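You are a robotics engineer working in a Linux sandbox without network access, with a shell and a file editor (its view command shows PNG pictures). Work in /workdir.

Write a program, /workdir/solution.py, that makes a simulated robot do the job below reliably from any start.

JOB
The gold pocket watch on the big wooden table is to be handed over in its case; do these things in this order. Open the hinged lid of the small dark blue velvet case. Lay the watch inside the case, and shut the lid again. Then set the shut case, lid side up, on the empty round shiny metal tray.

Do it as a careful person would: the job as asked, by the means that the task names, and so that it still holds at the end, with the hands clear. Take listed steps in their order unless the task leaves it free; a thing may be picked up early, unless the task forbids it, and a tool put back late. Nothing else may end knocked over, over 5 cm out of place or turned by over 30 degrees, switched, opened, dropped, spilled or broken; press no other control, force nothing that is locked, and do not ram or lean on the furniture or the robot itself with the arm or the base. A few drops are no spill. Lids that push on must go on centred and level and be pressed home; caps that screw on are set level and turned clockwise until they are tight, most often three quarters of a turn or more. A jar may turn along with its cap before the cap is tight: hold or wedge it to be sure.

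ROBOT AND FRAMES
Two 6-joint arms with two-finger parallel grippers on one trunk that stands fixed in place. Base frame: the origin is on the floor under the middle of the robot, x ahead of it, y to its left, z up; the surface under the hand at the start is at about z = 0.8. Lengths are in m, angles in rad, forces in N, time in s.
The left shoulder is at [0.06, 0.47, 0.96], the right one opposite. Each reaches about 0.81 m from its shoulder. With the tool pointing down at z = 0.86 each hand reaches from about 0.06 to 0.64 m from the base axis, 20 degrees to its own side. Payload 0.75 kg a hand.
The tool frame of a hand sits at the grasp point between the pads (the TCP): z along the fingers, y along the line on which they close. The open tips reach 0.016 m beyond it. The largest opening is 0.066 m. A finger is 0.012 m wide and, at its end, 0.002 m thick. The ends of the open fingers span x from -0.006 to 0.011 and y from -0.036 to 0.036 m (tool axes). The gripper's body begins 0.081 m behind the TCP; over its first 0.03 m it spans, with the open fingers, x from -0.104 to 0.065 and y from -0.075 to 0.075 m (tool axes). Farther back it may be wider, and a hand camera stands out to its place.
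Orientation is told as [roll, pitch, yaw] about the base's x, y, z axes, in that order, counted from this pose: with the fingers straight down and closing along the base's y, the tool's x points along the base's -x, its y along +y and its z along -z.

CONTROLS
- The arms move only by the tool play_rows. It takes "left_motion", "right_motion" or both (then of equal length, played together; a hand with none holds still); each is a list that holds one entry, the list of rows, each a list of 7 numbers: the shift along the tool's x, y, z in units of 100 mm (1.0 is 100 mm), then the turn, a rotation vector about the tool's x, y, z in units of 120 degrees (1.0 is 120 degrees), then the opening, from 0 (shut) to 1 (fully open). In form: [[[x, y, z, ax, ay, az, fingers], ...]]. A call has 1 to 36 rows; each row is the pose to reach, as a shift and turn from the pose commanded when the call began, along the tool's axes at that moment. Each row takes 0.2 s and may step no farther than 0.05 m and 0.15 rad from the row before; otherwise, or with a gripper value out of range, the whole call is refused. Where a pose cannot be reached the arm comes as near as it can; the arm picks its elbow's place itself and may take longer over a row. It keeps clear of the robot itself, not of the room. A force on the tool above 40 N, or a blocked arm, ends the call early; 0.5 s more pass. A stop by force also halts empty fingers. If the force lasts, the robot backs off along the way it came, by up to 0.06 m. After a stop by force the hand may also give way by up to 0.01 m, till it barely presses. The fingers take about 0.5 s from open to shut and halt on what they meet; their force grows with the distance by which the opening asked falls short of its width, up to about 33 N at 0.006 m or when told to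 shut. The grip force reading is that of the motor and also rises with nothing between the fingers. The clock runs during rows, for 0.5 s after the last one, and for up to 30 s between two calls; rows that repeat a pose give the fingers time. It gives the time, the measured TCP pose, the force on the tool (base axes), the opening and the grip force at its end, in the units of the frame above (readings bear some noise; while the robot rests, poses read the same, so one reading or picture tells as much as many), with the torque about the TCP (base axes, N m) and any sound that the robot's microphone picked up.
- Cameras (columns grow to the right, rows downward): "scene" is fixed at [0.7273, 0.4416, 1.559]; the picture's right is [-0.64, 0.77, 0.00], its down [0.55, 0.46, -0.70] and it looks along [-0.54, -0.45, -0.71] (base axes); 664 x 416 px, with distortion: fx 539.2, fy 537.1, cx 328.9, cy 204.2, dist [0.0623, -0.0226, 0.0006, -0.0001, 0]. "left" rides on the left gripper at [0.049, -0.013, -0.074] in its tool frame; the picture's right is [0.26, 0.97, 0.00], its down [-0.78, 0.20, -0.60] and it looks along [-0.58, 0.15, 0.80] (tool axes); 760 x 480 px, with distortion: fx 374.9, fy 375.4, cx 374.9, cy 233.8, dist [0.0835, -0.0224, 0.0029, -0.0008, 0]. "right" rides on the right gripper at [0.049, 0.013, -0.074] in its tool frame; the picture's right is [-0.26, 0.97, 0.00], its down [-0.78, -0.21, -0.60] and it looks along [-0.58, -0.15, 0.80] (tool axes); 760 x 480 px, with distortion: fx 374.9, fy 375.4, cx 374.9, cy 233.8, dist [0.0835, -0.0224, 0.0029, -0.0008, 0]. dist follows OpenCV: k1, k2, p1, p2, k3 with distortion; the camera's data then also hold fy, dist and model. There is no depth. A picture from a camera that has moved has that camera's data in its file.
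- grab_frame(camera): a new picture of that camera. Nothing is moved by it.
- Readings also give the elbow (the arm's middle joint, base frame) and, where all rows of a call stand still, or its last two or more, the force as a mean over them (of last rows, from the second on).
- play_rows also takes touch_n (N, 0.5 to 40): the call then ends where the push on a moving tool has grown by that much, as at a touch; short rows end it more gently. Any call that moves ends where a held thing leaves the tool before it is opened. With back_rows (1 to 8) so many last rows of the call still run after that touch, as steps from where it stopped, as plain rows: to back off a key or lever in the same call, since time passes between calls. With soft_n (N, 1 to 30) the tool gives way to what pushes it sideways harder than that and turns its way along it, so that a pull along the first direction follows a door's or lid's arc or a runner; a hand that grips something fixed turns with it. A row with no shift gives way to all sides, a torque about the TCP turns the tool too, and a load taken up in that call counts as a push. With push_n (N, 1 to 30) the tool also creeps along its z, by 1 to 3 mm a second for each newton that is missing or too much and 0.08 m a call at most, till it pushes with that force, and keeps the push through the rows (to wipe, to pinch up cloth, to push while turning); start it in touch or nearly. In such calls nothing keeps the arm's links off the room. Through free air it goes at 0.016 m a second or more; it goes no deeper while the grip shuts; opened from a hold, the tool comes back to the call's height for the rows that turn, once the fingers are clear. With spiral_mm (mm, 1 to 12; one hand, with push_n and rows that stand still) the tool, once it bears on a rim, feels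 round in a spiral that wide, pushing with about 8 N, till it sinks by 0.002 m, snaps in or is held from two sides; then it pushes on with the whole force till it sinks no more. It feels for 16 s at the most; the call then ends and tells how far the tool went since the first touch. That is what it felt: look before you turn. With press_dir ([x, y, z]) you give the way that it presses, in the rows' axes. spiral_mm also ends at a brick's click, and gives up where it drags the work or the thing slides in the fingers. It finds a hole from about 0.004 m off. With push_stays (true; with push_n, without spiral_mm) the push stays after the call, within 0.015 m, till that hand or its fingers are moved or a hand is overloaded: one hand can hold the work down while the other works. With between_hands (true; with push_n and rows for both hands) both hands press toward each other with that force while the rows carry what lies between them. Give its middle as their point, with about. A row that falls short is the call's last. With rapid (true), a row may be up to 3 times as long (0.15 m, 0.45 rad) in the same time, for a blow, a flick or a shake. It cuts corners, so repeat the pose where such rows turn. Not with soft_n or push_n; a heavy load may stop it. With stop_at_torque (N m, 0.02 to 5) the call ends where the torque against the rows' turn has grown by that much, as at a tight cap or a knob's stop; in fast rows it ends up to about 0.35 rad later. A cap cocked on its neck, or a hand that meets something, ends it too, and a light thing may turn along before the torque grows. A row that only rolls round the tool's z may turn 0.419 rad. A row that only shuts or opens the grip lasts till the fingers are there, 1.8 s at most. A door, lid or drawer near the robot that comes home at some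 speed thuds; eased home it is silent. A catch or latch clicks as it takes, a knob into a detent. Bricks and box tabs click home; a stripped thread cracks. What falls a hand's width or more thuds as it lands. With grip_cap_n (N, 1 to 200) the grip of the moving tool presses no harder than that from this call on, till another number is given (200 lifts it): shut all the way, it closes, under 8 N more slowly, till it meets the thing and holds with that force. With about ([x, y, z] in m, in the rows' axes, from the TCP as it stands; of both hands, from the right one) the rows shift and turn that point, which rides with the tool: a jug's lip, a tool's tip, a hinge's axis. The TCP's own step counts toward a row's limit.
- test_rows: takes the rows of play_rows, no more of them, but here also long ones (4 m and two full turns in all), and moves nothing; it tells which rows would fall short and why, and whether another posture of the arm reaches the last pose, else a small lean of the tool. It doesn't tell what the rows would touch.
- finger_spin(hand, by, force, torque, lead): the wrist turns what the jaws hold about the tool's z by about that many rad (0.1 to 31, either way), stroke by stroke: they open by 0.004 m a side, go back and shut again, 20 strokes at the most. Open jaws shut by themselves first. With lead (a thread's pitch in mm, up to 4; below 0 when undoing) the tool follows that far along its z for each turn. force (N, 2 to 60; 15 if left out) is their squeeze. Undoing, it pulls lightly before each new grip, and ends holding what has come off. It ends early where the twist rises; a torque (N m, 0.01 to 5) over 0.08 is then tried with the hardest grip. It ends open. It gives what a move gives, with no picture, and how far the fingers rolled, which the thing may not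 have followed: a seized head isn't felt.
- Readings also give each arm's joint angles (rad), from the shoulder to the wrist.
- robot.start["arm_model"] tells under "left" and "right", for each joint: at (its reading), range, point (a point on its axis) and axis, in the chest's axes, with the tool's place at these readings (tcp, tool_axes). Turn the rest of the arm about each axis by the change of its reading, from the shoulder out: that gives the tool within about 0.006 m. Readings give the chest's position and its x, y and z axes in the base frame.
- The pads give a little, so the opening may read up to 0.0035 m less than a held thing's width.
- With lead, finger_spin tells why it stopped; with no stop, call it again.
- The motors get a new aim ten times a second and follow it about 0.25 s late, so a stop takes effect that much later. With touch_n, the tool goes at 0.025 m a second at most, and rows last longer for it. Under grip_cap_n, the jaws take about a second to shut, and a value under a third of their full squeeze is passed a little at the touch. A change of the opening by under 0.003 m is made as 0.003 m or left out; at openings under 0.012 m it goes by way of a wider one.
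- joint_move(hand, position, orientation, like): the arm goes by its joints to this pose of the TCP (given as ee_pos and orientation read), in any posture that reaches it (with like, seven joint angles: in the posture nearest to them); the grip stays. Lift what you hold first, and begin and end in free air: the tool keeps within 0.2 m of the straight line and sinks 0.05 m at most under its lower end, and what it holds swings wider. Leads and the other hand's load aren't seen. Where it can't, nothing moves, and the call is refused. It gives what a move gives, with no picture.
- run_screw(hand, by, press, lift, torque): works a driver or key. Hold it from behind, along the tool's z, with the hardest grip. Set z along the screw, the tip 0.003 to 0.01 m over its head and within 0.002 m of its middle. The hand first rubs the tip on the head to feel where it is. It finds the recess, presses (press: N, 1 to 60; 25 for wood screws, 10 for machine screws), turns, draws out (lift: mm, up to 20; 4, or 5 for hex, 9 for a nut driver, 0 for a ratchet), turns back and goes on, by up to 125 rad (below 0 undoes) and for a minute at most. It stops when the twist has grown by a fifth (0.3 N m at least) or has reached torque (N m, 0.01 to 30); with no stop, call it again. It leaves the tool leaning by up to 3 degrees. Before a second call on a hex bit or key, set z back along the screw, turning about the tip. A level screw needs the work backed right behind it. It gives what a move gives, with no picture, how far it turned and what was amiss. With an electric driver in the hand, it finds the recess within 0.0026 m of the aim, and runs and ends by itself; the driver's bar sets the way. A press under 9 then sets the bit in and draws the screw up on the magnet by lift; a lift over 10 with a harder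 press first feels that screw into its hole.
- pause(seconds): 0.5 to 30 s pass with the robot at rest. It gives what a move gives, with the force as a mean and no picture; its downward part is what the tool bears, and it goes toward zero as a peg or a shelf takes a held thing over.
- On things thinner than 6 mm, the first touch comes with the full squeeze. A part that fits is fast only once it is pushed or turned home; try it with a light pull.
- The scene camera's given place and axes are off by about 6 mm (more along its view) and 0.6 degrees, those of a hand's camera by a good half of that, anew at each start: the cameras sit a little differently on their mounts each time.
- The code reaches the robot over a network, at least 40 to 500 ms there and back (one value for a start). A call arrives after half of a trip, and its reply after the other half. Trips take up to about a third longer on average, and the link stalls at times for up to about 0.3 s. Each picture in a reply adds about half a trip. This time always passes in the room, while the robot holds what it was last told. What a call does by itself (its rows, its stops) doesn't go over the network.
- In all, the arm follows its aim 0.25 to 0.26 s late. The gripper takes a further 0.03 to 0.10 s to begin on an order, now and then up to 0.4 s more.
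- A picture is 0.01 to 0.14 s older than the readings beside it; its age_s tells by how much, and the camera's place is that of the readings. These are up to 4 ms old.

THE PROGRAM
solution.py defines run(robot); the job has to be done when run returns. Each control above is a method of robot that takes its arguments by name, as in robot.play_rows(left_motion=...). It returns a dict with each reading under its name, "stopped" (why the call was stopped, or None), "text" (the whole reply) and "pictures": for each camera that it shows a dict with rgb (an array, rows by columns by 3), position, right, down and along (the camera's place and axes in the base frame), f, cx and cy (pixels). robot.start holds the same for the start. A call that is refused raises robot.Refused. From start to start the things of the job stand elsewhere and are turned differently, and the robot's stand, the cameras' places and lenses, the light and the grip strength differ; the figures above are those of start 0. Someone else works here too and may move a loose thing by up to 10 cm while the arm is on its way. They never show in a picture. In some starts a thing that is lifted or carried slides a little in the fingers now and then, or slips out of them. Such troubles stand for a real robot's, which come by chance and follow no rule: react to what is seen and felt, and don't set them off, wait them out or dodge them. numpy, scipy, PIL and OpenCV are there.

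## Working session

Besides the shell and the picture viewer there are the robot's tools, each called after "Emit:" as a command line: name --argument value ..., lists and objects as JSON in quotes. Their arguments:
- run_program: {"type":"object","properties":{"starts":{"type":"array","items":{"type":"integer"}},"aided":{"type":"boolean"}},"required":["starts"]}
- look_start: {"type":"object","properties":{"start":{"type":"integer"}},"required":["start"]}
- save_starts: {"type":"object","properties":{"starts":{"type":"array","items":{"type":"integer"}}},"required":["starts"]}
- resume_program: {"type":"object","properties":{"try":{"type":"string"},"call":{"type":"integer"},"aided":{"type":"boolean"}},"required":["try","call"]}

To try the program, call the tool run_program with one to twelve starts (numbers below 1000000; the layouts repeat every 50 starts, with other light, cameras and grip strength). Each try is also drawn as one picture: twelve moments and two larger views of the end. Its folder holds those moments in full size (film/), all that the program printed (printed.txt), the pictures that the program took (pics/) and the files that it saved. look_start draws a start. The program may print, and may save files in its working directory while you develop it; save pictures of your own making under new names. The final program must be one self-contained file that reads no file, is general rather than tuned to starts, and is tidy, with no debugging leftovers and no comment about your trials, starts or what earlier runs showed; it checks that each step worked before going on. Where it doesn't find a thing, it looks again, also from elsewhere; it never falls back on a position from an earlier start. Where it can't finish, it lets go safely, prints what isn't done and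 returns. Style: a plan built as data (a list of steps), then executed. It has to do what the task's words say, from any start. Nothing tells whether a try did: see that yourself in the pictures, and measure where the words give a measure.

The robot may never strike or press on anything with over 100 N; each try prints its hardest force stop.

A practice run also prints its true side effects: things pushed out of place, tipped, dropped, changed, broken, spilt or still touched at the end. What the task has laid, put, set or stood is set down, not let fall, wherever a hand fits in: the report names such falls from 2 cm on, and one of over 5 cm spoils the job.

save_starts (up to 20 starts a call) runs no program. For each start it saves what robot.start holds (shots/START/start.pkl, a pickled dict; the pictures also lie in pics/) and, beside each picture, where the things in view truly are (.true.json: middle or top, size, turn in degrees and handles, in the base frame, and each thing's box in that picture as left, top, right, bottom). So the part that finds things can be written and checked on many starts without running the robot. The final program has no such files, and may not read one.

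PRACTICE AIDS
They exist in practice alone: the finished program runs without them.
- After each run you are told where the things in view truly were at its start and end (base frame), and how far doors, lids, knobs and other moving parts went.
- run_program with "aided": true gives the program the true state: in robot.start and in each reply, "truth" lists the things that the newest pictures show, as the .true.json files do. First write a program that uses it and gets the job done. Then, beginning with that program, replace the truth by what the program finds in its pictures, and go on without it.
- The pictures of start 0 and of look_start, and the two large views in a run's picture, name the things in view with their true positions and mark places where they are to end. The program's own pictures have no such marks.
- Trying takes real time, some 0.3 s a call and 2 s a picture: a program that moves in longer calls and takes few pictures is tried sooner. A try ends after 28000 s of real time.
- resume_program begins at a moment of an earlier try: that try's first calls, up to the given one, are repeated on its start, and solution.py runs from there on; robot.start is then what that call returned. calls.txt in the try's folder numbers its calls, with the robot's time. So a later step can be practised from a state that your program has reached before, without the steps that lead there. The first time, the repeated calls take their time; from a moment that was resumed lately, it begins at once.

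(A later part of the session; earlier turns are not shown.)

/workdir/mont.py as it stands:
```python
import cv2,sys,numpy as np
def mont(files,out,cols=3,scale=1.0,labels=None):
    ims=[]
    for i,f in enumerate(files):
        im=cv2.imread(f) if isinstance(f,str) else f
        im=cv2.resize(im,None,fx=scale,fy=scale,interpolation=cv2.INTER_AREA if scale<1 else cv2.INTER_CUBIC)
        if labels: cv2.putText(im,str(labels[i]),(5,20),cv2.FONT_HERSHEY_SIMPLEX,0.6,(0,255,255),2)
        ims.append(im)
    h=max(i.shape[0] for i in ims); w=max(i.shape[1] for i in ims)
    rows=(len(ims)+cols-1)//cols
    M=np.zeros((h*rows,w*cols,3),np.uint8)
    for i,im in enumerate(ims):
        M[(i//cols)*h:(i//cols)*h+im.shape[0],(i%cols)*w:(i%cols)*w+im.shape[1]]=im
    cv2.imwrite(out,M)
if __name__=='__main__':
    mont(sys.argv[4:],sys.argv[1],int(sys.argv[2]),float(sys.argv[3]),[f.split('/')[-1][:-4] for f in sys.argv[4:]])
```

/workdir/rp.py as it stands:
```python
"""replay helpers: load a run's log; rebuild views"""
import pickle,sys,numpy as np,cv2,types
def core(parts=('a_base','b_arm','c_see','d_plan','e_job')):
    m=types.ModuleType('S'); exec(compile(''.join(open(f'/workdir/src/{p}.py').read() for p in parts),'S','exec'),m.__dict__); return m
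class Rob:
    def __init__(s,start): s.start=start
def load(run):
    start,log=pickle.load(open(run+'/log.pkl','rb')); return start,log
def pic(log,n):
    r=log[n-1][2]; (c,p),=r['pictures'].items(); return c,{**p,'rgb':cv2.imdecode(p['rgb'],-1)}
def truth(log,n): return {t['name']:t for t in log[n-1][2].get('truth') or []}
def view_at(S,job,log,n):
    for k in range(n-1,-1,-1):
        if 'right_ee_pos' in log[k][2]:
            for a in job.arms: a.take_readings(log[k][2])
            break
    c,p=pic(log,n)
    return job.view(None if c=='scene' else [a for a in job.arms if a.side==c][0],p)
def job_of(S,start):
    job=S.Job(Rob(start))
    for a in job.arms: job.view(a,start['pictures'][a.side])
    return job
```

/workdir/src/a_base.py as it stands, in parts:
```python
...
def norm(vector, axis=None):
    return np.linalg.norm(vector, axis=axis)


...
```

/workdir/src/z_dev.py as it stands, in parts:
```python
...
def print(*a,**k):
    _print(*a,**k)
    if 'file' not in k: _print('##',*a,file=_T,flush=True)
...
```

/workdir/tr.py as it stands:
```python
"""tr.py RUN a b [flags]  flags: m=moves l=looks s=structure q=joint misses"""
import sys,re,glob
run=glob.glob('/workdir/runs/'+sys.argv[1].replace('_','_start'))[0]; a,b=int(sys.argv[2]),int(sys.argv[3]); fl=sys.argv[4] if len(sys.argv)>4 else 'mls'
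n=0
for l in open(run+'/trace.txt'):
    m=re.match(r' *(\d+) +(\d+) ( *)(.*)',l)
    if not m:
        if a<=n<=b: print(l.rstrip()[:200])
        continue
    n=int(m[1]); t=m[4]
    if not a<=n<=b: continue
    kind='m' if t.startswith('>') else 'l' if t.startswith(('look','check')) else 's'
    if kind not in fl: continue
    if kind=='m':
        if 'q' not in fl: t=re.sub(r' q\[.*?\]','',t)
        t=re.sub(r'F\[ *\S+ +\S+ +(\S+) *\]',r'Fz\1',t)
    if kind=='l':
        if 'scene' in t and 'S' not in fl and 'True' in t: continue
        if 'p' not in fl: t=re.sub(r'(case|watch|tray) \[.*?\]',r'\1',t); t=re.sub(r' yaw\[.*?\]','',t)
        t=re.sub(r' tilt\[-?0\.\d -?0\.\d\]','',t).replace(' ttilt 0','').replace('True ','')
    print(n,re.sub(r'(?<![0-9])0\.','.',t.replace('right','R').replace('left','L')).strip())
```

```bash
cd /workdir; python3 audit.py 013 | cut -c1-900
```

```text
013_2 cR wR cR cL  F28 |  | low 156lc.69 159lc.57 163lc.67 | tilt 
013_13 cR  F21 | 46:case ERR0.3 -8.2 0.1 179.2; 46:the right arm cannot reach along its path; 55:the case is not as it was; 62:the case is not as it was; 69:the case is not as it was; 76:the case is not as it was; 83:the case is not as it was; 90:the case is not as it was; 97:the case is not as it was; 99:open the lid; lay the watch in the case; shut | low 46rc.63 52rcF.64 53sc.67 55rc.62 57sc.67 59rcF.60 60sc.67 62rc.69 64sc.67 66rcF.64 67sc.67 69rc.63 71sc.63 73rcF.61 74sc.67 76rc.69 78sc.67 80rcF.63 81sc.70 83rc.69 85sc.63 87rcF.60 88sc.67 90rc.65 92sc.67 94rcF.64 95sc.68 97rc.66 | tilt 
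013_14 cR wR cR cL  F25 |  | low 48rc.73 149lc.70 152lc.61 155lc.60 158lc.62 165sc.63 | tilt 
013_15 cR wR cR cL cL  F27 | 35:the case does not show where it was; 135:stopped in row 16 (right hand); 137:the right arm was stopped: stopped in row 16 ; 157:case ERR0.7 -1.0 23.6 -0.3; 157:the case does not show between the fingers; 159:case ERR0.5 -0.8 23.6 -0.0; 159:the case does not show between the fingers; 159:None ['heard: thud'] | low 35rcF.01 59rc.65 157lc.34 159lc.35 194lc.74 197lc.63 201lc.71 | tilt 157c5 159c7
013_16 cR wR cL cL  F30 | 136:case ERR-3.8 1.0 28.8 -0.5; 136:the case does not show between the fingers; 137:case ERR-4.8 1.0 28.8 -0.5; 137:the case does not show between the fingers; 138:case ERR-4.8 1.0 28.8 -0.5; 138:the case does not show between the fingers | low 56rc.67 136lc.10 137lc.09 138lc.10 152lc.74 158lc.73 169lc.59 173lc.72 | tilt 
013_17 wR cR  F29 |  | low 27rc.60 126sc.71 | tilt 114c4
013_18 wR cR cL  F27 |  | low 3sw.67 34rc.71 | tilt 
013_19 wR wR wR  F29 | 58:the case does not show where it was; 63:the case does not show where it was; 68:the case does not show where it was; 96:the case does not show where it was; 101:the case does not show where it was; 106:the case does not show where it was; 110:watch ERR-5.7 13.0 -0.7 -1.2; 117:watch ERR-6.0 12.8 -0.5 -0.9; 119:watch ERR-5.8 12.8 -0.4 -1.2; 121:watch ERR-5.9 12.9 -0.3 -0.9; 123:watch ERR-5.8 13.1 -0.5 -0.8; 125:watch ERR-5.7 13.1 -0.5 -0.7; 133:watch ERR-6.6 12.4 0.0 0.9; 136:watch ERR-5.9 12.7 0.3 0.2; 136:the case does not show where it was; 138:watch ERR-5.9 12.7 0.3 -0.4; 141:the case does not show where it was; 145:watch ERR-5.7 13.2 -0.2 -2.2; 147:lay the watch in the case; shut the lid; set  | low 3sw.71 55rcF.59 58rcF.82 63rcF.84 68rcF.84 72rwF.25 74swF.46 75swF.50 77swF.58 96rcF.89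 101rcF.85 106rcF.79 112swF.50 113swF.58 115swF.50 136rcF.64 141rcF.70 | ti
013_20 wR wR wR cR  F29 | 15:case ERR-6.6 -1.0 0.0 -179.4; 15:the case is not as it was; 58:stopped in row 8 (right hand):; 60:the right arm was stopped: stopped in row 8 ( | low 39rc.72 165rc.71 167rc.70 169rc.62 | tilt 
013_21 cR cR wR cR cL  F24 | 13:case ERR6.7 -7.3 -0.2 179.2; 13:the case is not as it was; 97:the fingers did not take the tab | low 180lc.69 187sc.64 | tilt 
013_22 wR cR  F26 |  | low 104rc.58 108rc.72 111sc.61 | tilt 
013_23 cR wR cL  F27 | 133:the case does not show between the fingers; 143:the case does not show between the fingers; 153:the case does not show between the fingers | low 30rc.69 32rc.69 34rc.61 130lc.62 133lc.31 140lc.57 143lc.34 150lc.59 153lc.34 157lc.52 160sc.72 | tilt 128c4
```

```bash
cd /workdir; python3 tr.py 013_13 6 66 lsm | cut -c1-200
```

```text
7 find_tab
7 move case cost .2 R grip[.0 -23.9 5.0][-90.0 .0] to[380.0 -220.0 800.0][340.0] final True (.4s)
7 move case cost .2 R grip[.0 -23.9 5.0][-90.0 .0] to[380.0 -220.0 800.0][340.0] final True (.4s)
7 pick case R
7 close_in R case
7 hover R
8 > R [400.3 -241.4 919.6][-52.0 -.1] miss[-.3 -1.2 -.4] Fz-.7
9 look R .34/.99/1.6 .96/1.00/2.9 case lid[-.0] ERR[-8.7 -3.4 -.0] [-.2] tlid -.0
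10 > R [409.4 -250.3 874.5][-52.4 .0] miss[.5 .1 -.5] Fz4.7
11 look R .98/1.00/2.3 case lid[-.0] ERR[-2.6 -7.2 -.0] [.0] tlid -.0
12 > R [415.6 -252.9 845.6][-51.7 .2] miss[.4 1.0 .6] Fz6.2
13 look R .99/1.00/1.5 case lid[-.0] ERR[-1.0 -7.7 -.0] [.2] tlid -.0
14 > R [416.5 -255.3 805.0][-51.7 -.1] miss[-.3 -.8 -.0] Fz5.7
15 look R .97/.87/.8 case lid[-.0] ERR[-.6 -7.9 -.0] [.2] tlid -.0
16 grip (.0, 28) -> 59.6 f 26.7
17 check R  .98/.82/.1 case lid[-.0] ERR[-1.2 -8.0 .2] [.0] tlid -.0 grip[-.2 -24.5 4.2][-89.7 -.3] w59.6
17 lift
18 > R [417.2 -256.1 836.5][-51.8 -.1] miss[.4 -.7 -1.7] Fz-11.4
19 check R  .98/.82/.0 case lid[-.0] ERR[-.6 -7.7 -.6] [-.0] tlid -.0 grip[-.2 -24.4 4.2][-89.7 -.3] w59.6
19 move case cost .2 R grip[-.2 -24.4 4.2][-89.7 -.3] to[400.0 -240.0 800.0][340.0] final True (.2s)
19 carry
20 > R [391.9 -263.5 836.5][-109.4 -.5] miss[.1 -.5 -1.8] Fz-5.9
20 set_down
21 check R  .97/.82/.1 case lid[-.0] ERR[1.3 -7.6 .2] [-.7] tlid -.0 grip[-.1 -24.4 4.3][-89.7 -.4] w59.6
22 > R [390.3 -263.4 816.4][-109.6 -.3] miss[-1.2 -.5 .2] Fz4.8
23 check R  .97/.83/.2 case lid[-.0] ERR[.8 -7.6 .1] [.1] tlid -.0 grip[-.2 -24.4 4.4][-89.7 -.5] w59.6
24 > R [391.3 -261.6 804.7][-110.0 -.4] miss[-.3 1.3 1.3] Fz7.9
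25 check R  .97/.82/.1 case lid[-.0] ERR[.8 -6.8 -.5] [-.3] tlid -.0 grip[-.1 -24.3 4.3][-89.7 -.6] w59.6
25 let_go
26 grip (.066,) -> 66.1 f .1
27 > R [392.2 -260.5 850.6][-110.6 .1] miss[.6 .6 1.9] Fz-8.1
28 look R .92/1.00/.6 case lid[-.0] ERR[1.0 -7.0 -.0] [-.2] tlid -.0
28 swing_lid
28 close_in R case
29 > R [444.8 -256.1 840.9][-20.5 28.0] miss[.9 -1.0 .2] Fz1.
30 look R 1.00/.82/1.6 case lid[-.0] ERR[.1 -7.1 .0] [-1.0] tlid -.0
31 > R [444.0 -255.6 842.4][-21.1 27.7] miss[1.2 .3 1.6] Fz-3.2
32 look R 1.00/.84/.5 case lid[-.0] ERR[.1 -7.1 .0] [-1.0] tlid -.0
33 > R [432.4 -251.1 820.7][-20.9 28.1] miss[-.6 1.0 -.7] Fz4.9
34 look R .76/.72/1.2 .75/.72/1.1 .75/.72/.3 .77/.72/.5 .77/.72/.6 case lid[-.0] ERR[.7 -8.1 .0] [-1.0] tlid -.0
35 grip (.0, 10) -> 15.7 f 9.6
36 look R .93/.49/.9 case lid[-.0] ERR[.9 -7.6 .0] [-.9] tlid -.0
37 > R [411.4 -243.3 870.3][-20.2 -20.3] miss[-.8 -.2 -.4] Fz-3.
38 grip (.034,) -> 33.7 f .0
39 > R [401.2 -240.6 893.7][-20.5 -20.3] miss[-1.4 .0 -.8] Fz-10.
40 look R 1.00/.63/1.0 case lid[48.4] ERR[.6 -9.0 -.0] [-.6] tlid 48.6
40 close_in R case
41 > R [416.9 -244.3 889.6][-19.6 27.7] miss[.3 1.0 .8] Fz-.4
42 look R .94/.50/1.3 case lid[48.1] ERR[.2 -8.0 -.0] [-.7] tlid 48.6
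43 > R [406.3 -239.2 870.9][-19.6 28.1] miss[-.5 1.4 1.0] Fz6.
44 look R .96/.46/.7 case lid[48.0] ERR[-.1 -7.8 -.0] [-.7] tlid 48.5
45 grip (.0, 10) -> 15.7 f 9.2
46 look R .61/.40/2.1 .63/.40/2.2 .63/.40/2.1 .61/.41/2.1 .63/.40/2.3 case lid[-24.2] ERR[.3 -8.2 .1] [179.2] tlid 44.3
## open the lid: the right arm cannot reach along its path
46 recover
47 grip (.0277,) -> 27.5 f .1
48 > R [407.0 -240.5 920.7][-19.8 14.3] miss[1.4 -1.9 .7] Fz-.9
49 find_tab
49 swing_lid
49 close_in R case
49 hover R
51 > R [210.4 -170.2 917.3][160.7 52.0] miss[-.7 -.2 -2.5] Fz5.3
52 look R False .39/1.00/.9 .48/1.00/1.5 .48/1.00/1.3 .64/.88/2.8 .61/.88/2.7 case lid[-24.2] ERR[-.7 -8.1 .1] [179.6] tlid 44.3
54 > R [322.0 -211.8 824.4][161.0 52.3] miss[-.4 -1.6 -2.7] Fz4.6
55 look R .62/.65/1.4 .62/.65/1.4 .60/.66/.9 .02/.58/.4 .01/.65/1.1 case lid[-24.6] ERR[.7 -7.7 .1] [.0] tlid 44.3
## open the lid: the case is not as it was
55 recover
56 > R [298.9 -206.6 919.2][161.1 25.8] miss[-1.7 -1.2 -1.0] Fz-9.5
57 find_tab
57 swing_lid
57 close_in R case
57 hover R
58 > R [213.5 -173.5 918.8][161.0 51.6] miss[-1.0 -.6 -1.2] Fz3.4
59 look R False .50/1.00/.9 .49/1.00/1.0 .48/1.00/.9 .60/.90/3.2 .56/.91/2.9 case lid[-23.6] ERR[.5 -7.6 .1] [-179.8] tlid 44.3
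61 > R [324.9 -210.8 828.3][161.4 52.1] miss[1.2 -.8 .1] Fz5.2
62 look R .69/.68/.5 .69/.68/.5 .69/.68/.2 .13/.64/.8 .30/.84/.5 case lid[-24.0] ERR[.8 -7.6 .1] [.3] tlid 44.3
## open the lid: the case is not as it was
62 recover
63 > R [307.3 -205.2 919.7][161.5 26.1] miss[-1.0 .2 -.4] Fz-9.4
64 find_tab
64 swing_lid
64 close_in R case
64 hover R
65 > R [216.8 -173.1 919.7][160.9 50.8] miss[-.7 1.4 -.3] Fz4.5
66 look R False .48/1.00/.9 .49/1.00/1.0 .48/1.00/.9 .61/.91/3.0 .64/.91/2.6 case lid[-23.1] ERR[.6 -7.5 .1] [-179.7] tlid 44.3
```

```bash
cd /workdir; python3 tr.py 013_19 44 70 lsm | cut -c1-200; R=runs/013_start13; S=runs/013_start19; python3 mont.py v/a.png 2 0.9 $R/d046_right_case.jpg $R/d034_right_case.jpg $S/d055_right_case.jpg $S/d058_right_case.jpg
```

```text
44 look R .99/1.00/1.0 watch ERR[-7.1 8.6 .1] [.2]
45 > R [278.6 -156.1 821.8][-127.0 7.9] miss[.1 .1 .1] Fz1.3
46 look R .98/1.00/.9 watch ERR[-7.1 8.7 .1] [.1]
47 > R [280.9 -153.0 803.1][-127.3 8.1] miss[.7 .8 1.3] Fz7.1
48 look R .99/1.00/.2 watch ERR[-7.1 8.7 .1] [-.1]
49 grip (.0, 20) -> 46.4 f 18.7
50 check R  .97/.89/.2 watch ERR[-6.4 8.5 .3] [.1] grip[-1.0 1.1 2.2][-53.4 8.2] w46.4
50 lift
51 > R [279.6 -154.8 835.0][-127.1 8.0] miss[-1.7 -1.6 -1.3] Fz-10.4
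52 check R  .98/.89/.1 watch ERR[-7.1 7.9 -.2] [.5] grip[-1.0 1.0 2.2][-53.5 8.2] w46.4
53 move watch cost .5 R grip[-1.0 1.0 2.2][-53.5 8.2] to[407.0 -198.9 806.0][302.7] final True (.0s)
53 carry  case
54 > R [312.6 -184.0 834.9][-122.1 8.2] miss[-.5 -.8 -.5] Fz-7.3
55 look R False .32/.39/.9 .38/.39/1.5 .43/.39/1.7 .57/.46/2.8 .59/.46/2.5 case lid[96.2] ERR[17.7 -4.8 -.0] [.7] tlid 97.3
57 > R [407.0 -199.0 834.3][-110.8 8.1] miss[-.3 -1.6 -2.0] Fz-.7
57 set_down  case
58 check R  1.00/.89/.1 watch ERR[-5.4 10.6 .0] [1.4] grip[-.9 1.1 2.2][-54.2 8.1] w46.4
58 look R False .23/.42/.8 .36/.42/.7 .37/.42/.6 .82/.14/1.0 .82/.15/.3 case lid[96.2] ERR[17.6 -4.8 .0] [.8] tlid 97.3
## lay the watch in the case: the case does not show where it was
58 recover
58 find case
59 lift
60 check R  .99/.89/.1 watch ERR[-5.4 10.6 .0] [-.4] grip[-1.0 1.0 2.2][-52.5 8.1] w46.4
61 move watch cost .1 R grip[-1.0 1.0 2.2][-52.5 8.1] to[407.2 -198.8 805.7][302.8] final True (.0s)
61 carry  case
62 > R [406.4 -196.0 835.4][-109.5 7.9] miss[-1.1 1.4 -.8] Fz-.7
62 set_down  case
63 check R  1.00/.89/.2 watch ERR[-5.9 10.6 .2] [-.4] ttilt 1 grip[-1.0 1.1 2.2][-53.2 8.1] w46.4
63 look R False .28/.39/1.2 .33/.37/.7 .33/.38/.7 .84/.15/.2 .84/.15/1.0 case lid[96.2] ERR[17.9 -4.7 -.3] [.8] tlid 97.3
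## lay the watch in the case: the case does not show where it was
63 recover
63 find case
64 lift
65 check R  .99/.89/.2 watch ERR[-5.9 10.6 .2] [-.0] ttilt 1 grip[-.9 1.1 2.2][-53.5 8.1] w46.4
66 move watch cost .1 R grip[-.9 1.1 2.2][-53.5 8.1] to[407.7 -198.4 806.1][302.9] final True (.0s)
66 carry  case
67 > R [410.1 -196.7 836.1][-110.4 8.1] miss[1.9 .3 -.1] Fz-7.
67 set_down  case
68 check R  .99/.89/.1 watch ERR[-5.3 10.9 -.1] [.6] grip[-.9 1.1 2.2][-54.0 8.1] w46.4
68 look R False .21/.33/.8 .30/.32/.5 .30/.32/.5 .80/.16/.2 .84/.15/1.0 case lid[96.2] ERR[18.3 -4.3 .1] [.9] tlid 97.3
## lay the watch in the case: the case does not show where it was
68 recover
68 put_aside
69 > R [412.4 -193.6 808.6][-110.7 9.1] miss[2.1 2.9 6.3] Fz8.7
69 let_go
70 grip (.055,) -> 55.4 f .0
```

View /workdir/v/a.png

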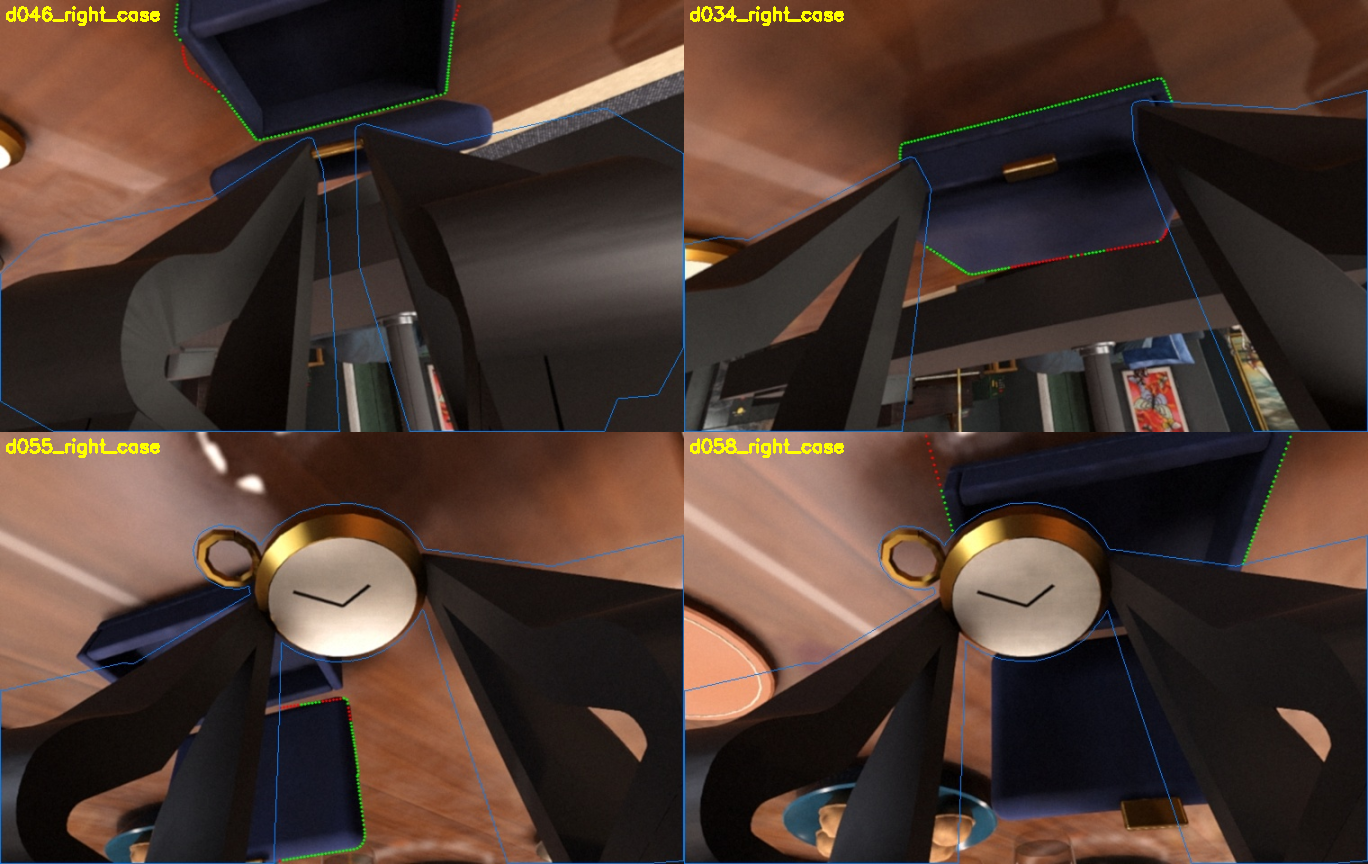

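```bash
cd /workdir; python3 tr.py 013_19 20 59 lsmS | grep -v "> R" | cut -c1-200; python3 - <<'E'
from rp import *
start,log=load('runs/013_start19')
last=None
for i,(n,k,r) in enumerate(log[:70]):
    t={x['name']:x for x in r.get('truth') or []}.get('velvet jewel case')
    if t and (t['centre'],t['yaw'])!=last: last=(t['centre'],t['yaw']); print(i+1,n,r.get('t'),last)
E
```

```text
21 look R .99/.63/1.8 case lid[50.9] ERR[-5.6 10.1 -.0] [1.1] tlid 51.0
21 close_in R case
23 look R .99/.51/1.3 case lid[50.6] ERR[-5.0 10.4 .0] [1.0] tlid 51.0
25 look R .98/.51/.3 case lid[50.5] ERR[-4.9 10.5 .0] [.9] tlid 51.0
27 look R 1.00/.53/.6 case lid[50.5] ERR[-4.7 10.6 .0] [1.0] tlid 51.0
29 look R 1.00/.52/.3 case lid[50.4] ERR[-4.7 10.8 .0] [.9] tlid 51.0
31 look R .91/.55/2.7 case lid[50.4] ERR[-4.3 11.3 -1.0] [.9] ttilt 1 tlid 50.9
32 grip (.0, 10) -> 15.7 f 10.1
33 look R .93/.50/3.4 case lid[49.7] ERR[-5.4 10.6 .0] [.8] tlid 49.9
35 grip (.034,) -> 33.5 f .1
37 look R .96/.57/.6 case lid[96.2] ERR[-5.4 10.6 .0] [1.2] tlid 97.3
38 look scene .40/.54/.5 .40/.54/.5 .40/.54/.4 1.00/.62/.9 1.00/.62/.6 case lid[96.2] ERR[18.0 -5.1 -.0] [.8] tlid 97.3
38 look scene None .00/.00/.0 .00/.00/.0 .00/.00/.0 .42/1.00/1.2 .25/1.00/.3 watch ERR[18.0 -5.8 .0] [-.7]
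38 look scene 1.00/1.00/.0 tray ERR[14.0 -4.5 -.0]
38 move watch cost .5 R grip[-.4 .5 1.7][-53.0 8.0] to[407.1 -199.2 806.0][302.8] final True (.0s)
38 pick watch R
38 close_in R watch
38 hover R
40 look R .10/1.00/.5 .08/1.00/.5 .14/1.00/.8 1.00/.90/1.0 watch ERR[-6.8 8.1 .1] [.0]
42 look R 1.00/1.00/.4 watch ERR[-7.2 8.2 .1] [1.0]
44 look R .99/1.00/1.0 watch ERR[-7.1 8.6 .1] [.2]
46 look R .98/1.00/.9 watch ERR[-7.1 8.7 .1] [.1]
48 look R .99/1.00/.2 watch ERR[-7.1 8.7 .1] [-.1]
49 grip (.0, 20) -> 46.4 f 18.7
50 check R  .97/.89/.2 watch ERR[-6.4 8.5 .3] [.1] grip[-1.0 1.1 2.2][-53.4 8.2] w46.4
50 lift
52 check R  .98/.89/.1 watch ERR[-7.1 7.9 -.2] [.5] grip[-1.0 1.0 2.2][-53.5 8.2] w46.4
53 look scene 1.00/1.00/.2 case lid[96.2] ERR[17.7 -4.8 -.0] [.7] tlid 97.3
53 move watch cost .5 R grip[-1.0 1.0 2.2][-53.5 8.2] to[407.0 -198.9 806.0][302.7] final True (.0s)
53 carry  case
55 look R False .32/.39/.9 .38/.39/1.5 .43/.39/1.7 .57/.46/2.8 .59/.46/2.5 case lid[96.2] ERR[17.7 -4.8 -.0] [.7] tlid 97.3
56 look scene .98/.96/.3 case lid[96.2] ERR[17.6 -4.8 .0] [.8] tlid 97.3
57 set_down  case
58 check R  1.00/.89/.1 watch ERR[-5.4 10.6 .0] [1.4] grip[-.9 1.1 2.2][-54.2 8.1] w46.4
58 look R False .23/.42/.8 .36/.42/.7 .37/.42/.6 .82/.14/1.0 .82/.15/.3 case lid[96.2] ERR[17.6 -4.8 .0] [.8] tlid 97.3
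## lay the watch in the case: the case does not show where it was
58 recover
58 find case
59 look scene .82/.67/1.8 .94/.73/.3 .66/.70/1.2 case lid[96.2] ERR[17.9 -4.7 -.2] [.8] tlid 97.3
59 lift
1 joint_move 0.9 ([0.386, -0.198, 0.811], -28.0)
16 play_rows 25.0 ([0.387, -0.196, 0.811], -28.0)
18 play_rows 29.2 ([0.389, -0.198, 0.812], -28.0)
19 play_rows 31.1 ([0.389, -0.197, 0.811], -28.0)
30 play_rows 45.2 ([0.389, -0.197, 0.812], -28.0)
32 play_rows 48.3 ([0.392, -0.196, 0.811], -28.0)
34 play_rows 52.4 ([0.391, -0.195, 0.812], -28.0)
35 play_rows 53.9 ([0.391, -0.195, 0.811], -28.0)
69 play_rows 92.8 ([0.392, -0.195, 0.811], -28.0)
70 play_rows 94.3 ([0.391, -0.195, 0.811], -28.0)
```

```bash
cd /workdir; python3 tr.py 013_15 128 172 lsm | cut -c1-190; echo; python3 tr.py 013_16 128 146 lsm | cut -c1-190
```

```text
128 look R .99/1.00/.4 case lid[-.0] ERR[-1.1 4.3 -.0] [.1] tlid -.0
129 > R [347.2 -279.1 805.9][-171.8 .1] miss[-.2 .1 1.0] Fz5.8
130 look R 1.00/.86/.4 case lid[-.0] ERR[-1.0 4.2 -.0] [.0] tlid -.0
131 grip (.0, 28) -> 59.7 f 25.6
132 check R  .98/.83/.0 case lid[-.0] ERR[-.8 4.3 .2] [.0] tlid -.0 grip[-.2 -24.5 5.7][-90.0 -.0] w59.7
132 lift
133 > R [345.9 -279.7 836.8][-172.1 -.4] miss[-1.0 -.8 -2.9] Fz-12.6
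134 check R  .99/.83/.1 case lid[-.0] ERR[-.8 4.5 -.0] [-.1] ttilt 1 tlid -.0 grip[-.2 -24.5 5.7][-90.0 -.0] w59.7
135 move case cost 3.9 R grip[-.2 -24.5 5.7][-90.0 -.0] to[400.0 -60.0 800.0][240.0] final False (.4s)
135 carry
  !! 136 stopped in row 16 (right hand): the held thing left the tool; the commanded pose is now the measured one ['heard: thud']
137 > R [379.4 -47.2 836.4][150.1 -.1] miss[.3 .4 -3.2] Fz-.5
## set the case on the tray: the right arm was stopped: stopped in row 16 (right hand): the held thing left the tool; the commanded pose is now the measured one
137 recover
138 grip (.012,) -> 12.0 f .1
139 > R [379.0 -47.3 921.2][150.2 -.4] miss[-.6 -.4 1.2] Fz-8.7
140 find_tab
140 move case cost 1.4 L grip[.0 -17.0 7.0][-90.0 24.0] to[433.4 220.9 804.0][180.0] final True (.0s)
140 pick case L
140 close_in L case
140 hover L
141 > R [282.8 -460.1 1049.3][177.7 1.0] miss[-.3 -.1 1.4] Fz5.6
142 > L [371.7 -9.2 916.1][131.7 23.3] miss[-.1 .2 -3.9] Fz-.1
143 look L .99/.87/1.3 case lid[-.0] ERR[.2 3.3 -.0] [-.1] tlid -.0
144 > L [383.2 -25.1 876.0][131.9 23.8] miss[-1.7 -.1 -1.0] Fz2.3
145 look L .99/.90/.7 case lid[-.0] ERR[.4 3.0 -.0] [-.1] tlid -.0
146 > L [392.7 -37.0 845.8][132.2 23.7] miss[-1.4 -1.8 -1.3] Fz1.7
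147 look L 1.00/.94/.5 case lid[-.0] ERR[.4 2.9 -.0] [-.1] tlid -.0
148 > L [393.8 -36.3 845.4][132.1 23.8] miss[-.1 -1.0 -1.6] Fz-4.6
149 look L .99/.93/.8 case lid[.0] ERR[.2 2.8 -.0] [-.0] tlid -.0
150 > L [405.3 -50.5 806.5][132.1 24.2] miss[-.5 -1.7 -.6] Fz4.3
151 look L .98/.83/.8 case lid[-.0] ERR[.3 2.8 -.0] [-.1] tlid -.0
152 > L [403.8 -51.2 807.7][132.2 23.9] miss[-1.9 -2.5 .7] Fz-6.4
153 look L .98/.85/1.0 case lid[-.1] ERR[.1 2.6 -.0] [-.1] tlid -.0
154 grip (.0, 28) -> 59.7 f 25.7
155 check L  .99/.83/.7 case lid[-.1] ERR[-.7 2.0 .7] [-.1] tlid -.0 grip[.2 -16.9 7.4][-90.8 23.8] w59.7
155 lift
156 > L [402.0 -50.8 834.2][131.9 22.9] miss[-1.4 -.0 -7.2] Fz-10.4
157 check L  .07/.81/.5 .07/.81/.7 .34/.77/3.9 case lid[-.1] ERR[.7 -1.0 23.6] [-.3] ttilt 5 tlid 5.3 grip[.2 -16.9 7.4][-90.8 23.8] w59.5
## set the case on the tray: the case does not show between the fingers
157 recover
157 lift
158 > L [400.8 -50.6 836.4][132.2 22.5] miss[-1.1 .2 -5.9] Fz-10.5
159 check L  .07/.81/.5 .07/.81/.4 .35/.77/3.8 case tilt[1.0 .7] lid[-.1] ERR[.5 -.8 23.6] [-.0] ttilt 7 tlid 7.2 grip[.2 -16.9 7.4][-90.8 23.8] w59.5
## set the case on the tray: the case does not show between the fingers
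159 recover
159 put_aside
  !! 160 None ['heard: thud']
160 > L [402.5 -55.9 827.9][132.2 24.2] miss[1.5 -4.9 19.0] Fz19.5
160 let_go
161 grip (.066,) -> 65.9 f .1
162 > L [389.1 -43.1 866.4][132.3 23.6] miss[-.7 -1.2 -2.4] Fz-3.9
163 look L 1.00/.68/.6 case lid[-.1] ERR[.8 1.4 .0] [.0] tlid -.0
164 > L [372.2 -18.3 920.1][132.2 11.9] miss[-.5 -1.3 .1] Fz-4.9
165 find_tab
165 move case cost 1.8 L grip[.0 -17.0 7.0][-90.0 24.0] to[434.6 218.9 804.0][180.0] final True (.0s)
165 pick case L
165 close_in L case
165 hover L
166 > L [365.2 -16.3 918.5][132.8 23.9] miss[-1.3 .0 -1.6] Fz.2
167 look L 1.00/.82/.2 case lid[-.1] ERR[.7 1.8 -.0] [-.1] tlid -.0
168 > L [377.6 -31.3 876.6][133.1 23.6] miss[-2.2 -.4 -.3] Fz1.2
169 look L .99/.89/.3 case lid[-.0] ERR[.7 1.8 -.0] [-.1] tlid -.0
170 > L [388.0 -43.1 848.2][132.6 23.9] miss[-.9 -2.3 1.2] Fz-.3
171 look L .99/.90/.2 case lid[-.0] ERR[.6 1.8 -.0] [-.1] tlid -.0
172 > L [388.3 -42.2 845.4][132.8 24.1] miss[-.6 -1.4 -1.6] Fz-4.7

128 look L .92/1.00/.8 case lid[.1] ERR[-2.6 2.0 .1] [.1] tlid -.0
129 > L [342.1 -52.8 806.6][49.0 35.8] miss[-.4 -1.7 -1.3] Fz2.6
130 look L .76/.79/1.2 .76/.79/1.1 .76/.79/.9 .77/.81/1.5 .76/.81/.7 case lid[.0] ERR[-2.5 2.1 .1] [.0] tlid -.0
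131 > L [344.8 -49.5 807.9][49.4 35.7] miss[2.0 1.5 -.1] Fz-6.
132 look L .76/.79/.5 .76/.79/.4 .76/.79/.3 .75/.80/.4 .77/.80/.7 case lid[.0] ERR[-2.5 2.0 .1] [-.0] tlid -.0
133 grip (.0, 28) -> 59.5 f 25.7
134 check L  .73/.77/.3 .75/.77/.3 .75/.77/.2 case lid[.0] ERR[-3.1 2.1 .0] [-.2] tlid -.0 grip[-.2 20.0 8.0][90.8 35.9] w59.5
134 lift
135 > L [344.3 -45.9 836.9][49.4 35.7] miss[-.5 2.6 -5.1] Fz-7.9
136 check L  .07/.80/1.1 .10/.81/1.6 .08/.81/.9 case lid[.0] ERR[-3.8 1.0 28.8] [-.5] tlid .2 grip[-.2 20.0 8.0][90.8 35.9] w58.8
## set the case on the tray: the case does not show between the fingers
136 recover
136 lift
137 check L  .06/.80/.8 .08/.82/1.0 .09/.81/.7 case lid[.0] ERR[-4.8 1.0 28.8] [-.5] tlid .8 grip[-.2 20.0 8.0][90.8 35.9] w58.8
## set the case on the tray: the case does not show between the fingers
137 recover
137 lift
138 check L  .06/.81/1.0 .09/.81/1.4 .10/.81/1.0 case lid[.0] ERR[-4.8 1.0 28.8] [-.5] tlid .8 grip[-.2 20.0 8.0][90.8 35.9] w58.8
## set the case on the tray: the case does not show between the fingers
138 recover
138 put_aside
139 > L [346.7 -50.5 836.3][49.8 37.3] miss[2.4 -4.1 27.5] Fz23.
139 let_go
140 grip (.066,) -> 66.0 f .0
141 > L [364.3 -27.9 868.9][49.6 37.0] miss[.1 1.4 -3.2] Fz-7.5
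142 look L 1.00/.73/.5 case lid[.0] ERR[-3.4 1.0 .0] [.4] tlid -.0
143 > L [347.2 -7.2 919.6][49.2 18.3] miss[-1.7 1.3 -.4] Fz1.
144 find_tab
144 move case cost 2.8 L grip[.0 17.0 7.9][90.0 36.0] to[311.1 162.8 804.0][90.0] final True (.0s)
144 pick case L
144 close_in L case
144 hover L
145 > L [394.4 14.9 922.0][49.7 35.8] miss[.7 .5 2.3] Fz-1.5
146 look L 1.00/.88/.3 case lid[.0] ERR[-3.4 1.3 .0] [.4] tlid -.0
```

```bash
cd /workdir; R=runs/013_start15; S=runs/013_start16; T=runs/013_start23; python3 mont.py v/a.png 2 0.8 $R/d155_left_case.jpg $R/d157_left_case.jpg $S/d134_left_case.jpg $S/d136_left_case.jpg $T/d130_left_case.jpg $T/d133_left_case.jpg
```

```text
(no output)
```

View /workdir/v/a.png

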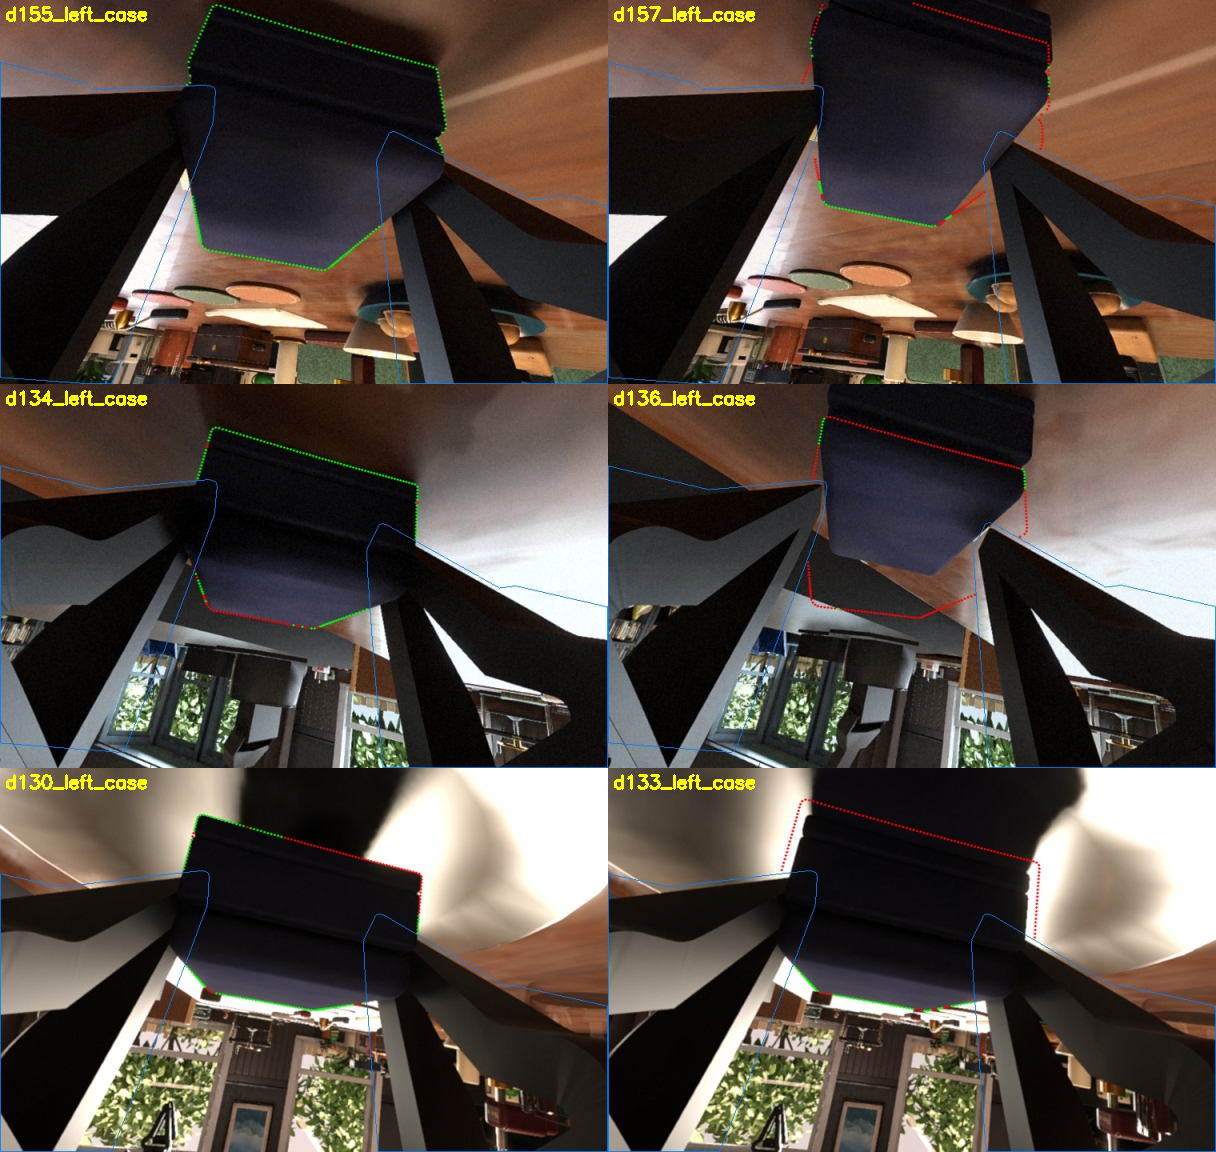

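```bash
cd /workdir; python3 tr.py 013_23 124 134 lsm | cut -c1-190; echo; python3 tr.py 013_21 86 108 lsm | cut -c1-190; python3 - <<'E'
from rp import *
start,log=load('runs/013_start23')
for n in (130,133):
    c,p=pic(log,n); im=p['rgb']
    print([ (im[y-2:y+3,x-2:x+3].mean((0,1)).round().tolist()) for x,y in ((262,90),(236,90),(505,160),(535,160),(380,140),(400,50))])
E
```

```text
124 > L [376.7 100.9 831.8][91.1 34.8] miss[-.2 2.2 -5.0] Fz-10.3
125 look L None .00/.00/.0 .00/.00/.0 .00/.00/.0 tray ERR[9.3 -3.5 -.0]
127 > L [392.1 199.2 839.6][89.9 35.6] miss[.1 .8 -1.9] Fz-10.4
127 set_down  tray
128 check L  .98/.75/.9 case tilt[4.3 .3] lid[-.1] ERR[7.3 -1.8 -1.6] [-1.3] ttilt 4 tlid -.0 grip[-.2 16.8 7.9][90.2 39.9] w59.6
128 look L .97/.20/.4 tray ERR[9.2 -3.5 -.0]
129 > L [393.7 199.8 823.5][90.4 39.5] miss[1.8 1.5 -.2] Fz3.3
130 check L  .62/.75/.1 .62/.75/.1 .62/.75/.1 case lid[-.1] ERR[8.0 -2.1 -.6] [-.7] tlid -.0 grip[-.3 16.8 8.0][90.1 39.9] w59.6
130 look L None .85/.14/.2 .85/.14/.2 .85/.14/.2 tray ERR[9.2 -3.5 -.0]
132 > L [391.9 198.3 812.0][90.0 40.0] miss[.1 .1 1.0] Fz6.8
133 check L  .31/.76/.9 .30/.76/.9 .31/.76/1.0 case lid[-.1] ERR[8.1 -1.5 -1.0] [-1.1] ttilt 1 tlid -.0 grip[-.3 16.8 8.0][90.1 39.9] w59.6
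## set the case on the tray: the case does not show between the fingers
133 recover
133 lift
134 > L [391.5 198.1 841.5][89.6 40.1] miss[-.5 -.2 -.5] Fz-13.2

86 > R [391.9 -196.4 807.8][-26.3 8.1] miss[-.8 -1.0 1.1] Fz5.5
87 check R  .97/.89/.2 watch ERR[4.2 -5.3 -.9] [-1.9] ttilt 1 grip[.1 -.3 1.7][55.6 8.0] w46.4
87 look R 1.00/.37/.8 case lid[94.3] ERR[4.4 -5.3 -.1] [-.6] tlid 94.8
87 let_go
88 grip (.055,) -> 55.6 f .6
89 > R [396.2 -198.9 852.3][-26.0 8.6] miss[-1.6 .6 -.1] Fz-8.5
90 look R .93/1.00/.3 watch ERR[3.3 -5.4 .0] [-2.2]
90 look_into_case
91 > R [396.0 -198.8 864.7][-21.7 6.0] miss[-1.0 .8 -.3] Fz-5.9
92 look R .98/.61/.9 case lid[94.6] ERR[3.9 -5.7 -.1] [-.8] tlid 94.8
92 look R .99/1.00/.1 watch tilt[-1.1 .2] ERR[3.3 -5.7 -.1] [-1.8]
92 swing_lid
92 close_in R case
93 > R [353.0 -179.8 906.4][-21.7 -19.3] miss[.6 .6 .6] Fz-3.1
94 look R .97/.59/.9 case lid[94.4] ERR[4.0 -5.7 -.1] [-.7] tlid 94.8
95 > R [359.2 -184.2 885.2][-21.6 -19.2] miss[-.2 -.9 .3] Fz6.4
96 look R .99/.51/.6 case lid[94.3] ERR[4.1 -5.7 -.1] [-.8] tlid 94.8
97 grip (.0, 10) -> 25.6 f 8.1
## shut the lid: the fingers did not take the tab
97 recover
98 grip (.0376,) -> 37.6 f .0
99 > R [358.0 -185.8 919.3][-22.0 -9.4] miss[-1.4 -.8 -.6] Fz-10.
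100 swing_lid
100 close_in R case
101 > R [351.2 -185.5 906.6][-19.7 -19.2] miss[-.0 .6 1.2] Fz-.9
102 look R .95/.56/.9 case lid[94.1] ERR[3.7 -5.9 -.1] [-1.2] tlid 94.9
103 > R [352.8 -185.5 906.2][-19.4 -18.9] miss[.7 1.3 .4] Fz.1
104 look R .95/.55/.5 case lid[94.1] ERR[3.5 -5.9 -.1] [-1.2] tlid 94.9
105 > R [352.9 -186.9 904.7][-19.3 -18.6] miss[.9 -.1 -1.0] Fz-.4
106 look R .98/.55/.5 case lid[94.1] ERR[3.5 -5.9 -.1] [-1.3] tlid 94.9
107 > R [355.9 -189.3 884.5][-19.0 -18.7] miss[-2.7 -.1 -.4] Fz9.9
108 look R .99/.50/.6 case lid[94.1] ERR[3.5 -5.9 -.1] [-1.3] tlid 94.9
[[8.0, 7.0, 10.0], [242.0, 227.0, 205.0], [18.0, 15.0, 15.0], [255.0, 253.0, 233.0], [13.0, 11.0, 15.0], [12.0, 8.0, 6.0]]
[[8.0, 7.0, 8.0], [250.0, 249.0, 248.0], [21.0, 18.0, 16.0], [255.0, 255.0, 255.0], [10.0, 8.0, 11.0], [12.0, 10.0, 13.0]]
```

```bash
cd /workdir; cat > dist.py <<'E'
from rp import *
import glob
for run in sorted(glob.glob('runs/'+sys.argv[1])):
    start,log=load(run); out=[]
    for nm in ('velvet jewel case','pocket watch','tarnished salver'):
        last={t['name']:t for t in start['truth']}.get(nm); ln=0; held=False
        for i,(n,k,r) in enumerate(log):
            if 'right_grip_width' in r and max(r['right_finger_force'],r['left_finger_force'])>5: held=True
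            t={x['name']:x for x in r.get('truth') or []}.get(nm)
            if not t: continue
            if last:
                d=np.linalg.norm(np.array(t['centre'])-last['centre'])
                if d>0.008 and (not held or nm[0]=='t'): out.append(f"{nm[:3]} {ln}-{i+1} {1000*d:.0f}mm {(t['yaw']-last['yaw']+180)%360-180:.0f}deg")
            last,ln=t,i+1
            if 'right_grip_width' in r: held=max(r['right_finger_force'],r['left_finger_force'])>5
    print(run[5:],out)
E
python3 dist.py '01[0-3]_*' | grep -v '\[\]'; grep -h "anew" /dev/null; cat t2.py | head -40
```

```text
011_start0 ['vel 12-13 95mm 0deg']
012_start11 ['poc 55-56 58mm -2deg', 'poc 56-57 11mm -1deg', 'poc 57-58 25mm 0deg']
012_start5 ['vel 9-10 60mm 1deg', 'vel 11-12 25mm 2deg']
012_start6 ['vel 9-10 42mm 0deg', 'vel 10-11 16mm 0deg', 'vel 11-12 24mm 1deg']
013_start15 ['vel 33-34 89mm 0deg']
013_start20 ['vel 13-14 78mm -3deg']
013_start21 ['vel 11-12 63mm 0deg']
import pickle,numpy as np,cv2,json,sys,time
exec(open('src/a_base.py').read()+open('src/b_arm.py').read()+open('src/c_see.py').read())
names={'case':('velvet jewel case',-90),'watch':('pocket watch',90),'tray':('tarnished salver',0)}
cam=sys.argv[1];DEBUG=1
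for s in range(40):
    class R: start=pickle.load(open(f'shots/{s}/start.pkl','rb'))
    T={t['name']:t for t in json.load(open(f'shots/{s}/pics/000_{cam}.true.json'))['things']}
    out=[]
    for n,(tn,off) in names.items():
        B=Belief();B.assume('case',np.zeros(7),[1,1,1,1,1,1,1e-3]);arms={h:Arm(R,h,B) for h in('left','right')}
        v=View(R.start['pictures'][cam],arms.get(cam))
        if cam=='scene':
            for a in arms.values():
                for b in arm_bodies(a): v.hide(v.pixels(B,b))
        t0=time.time();fits=[]
        for g in MODELS[n].guesses(v,B):
            b=B.copy();b.assume(n,g,[.02,.02,3e-4,2e-3,2e-3,.3,.15]);fits.append(Fit(b,v,MODELS[n],.018))
        t=T.get(tn)
        if not fits: out.append(f'{n} none {"(vis)" if t and "box" in t else ""}'.ljust(34));continue
        f=max(fits,key=lambda f:f.share);y=MODELS[n].facing(v,f.belief);x=f.belief[n]
        e=(x[:2]-t['centre'][:2])*1000 if t else np.array([999,999])
        out.append((f'{n} '+'/'.join('%.2f'%k.share for k in fits)+' s%.1f e%3.0f'%(f.seen,norm(e))+('' if y is None or not t else ' y%.0f'%np.degrees(wrap(y-np.radians(t['yaw']+off))))).ljust(34))
    print(s,*out)
```

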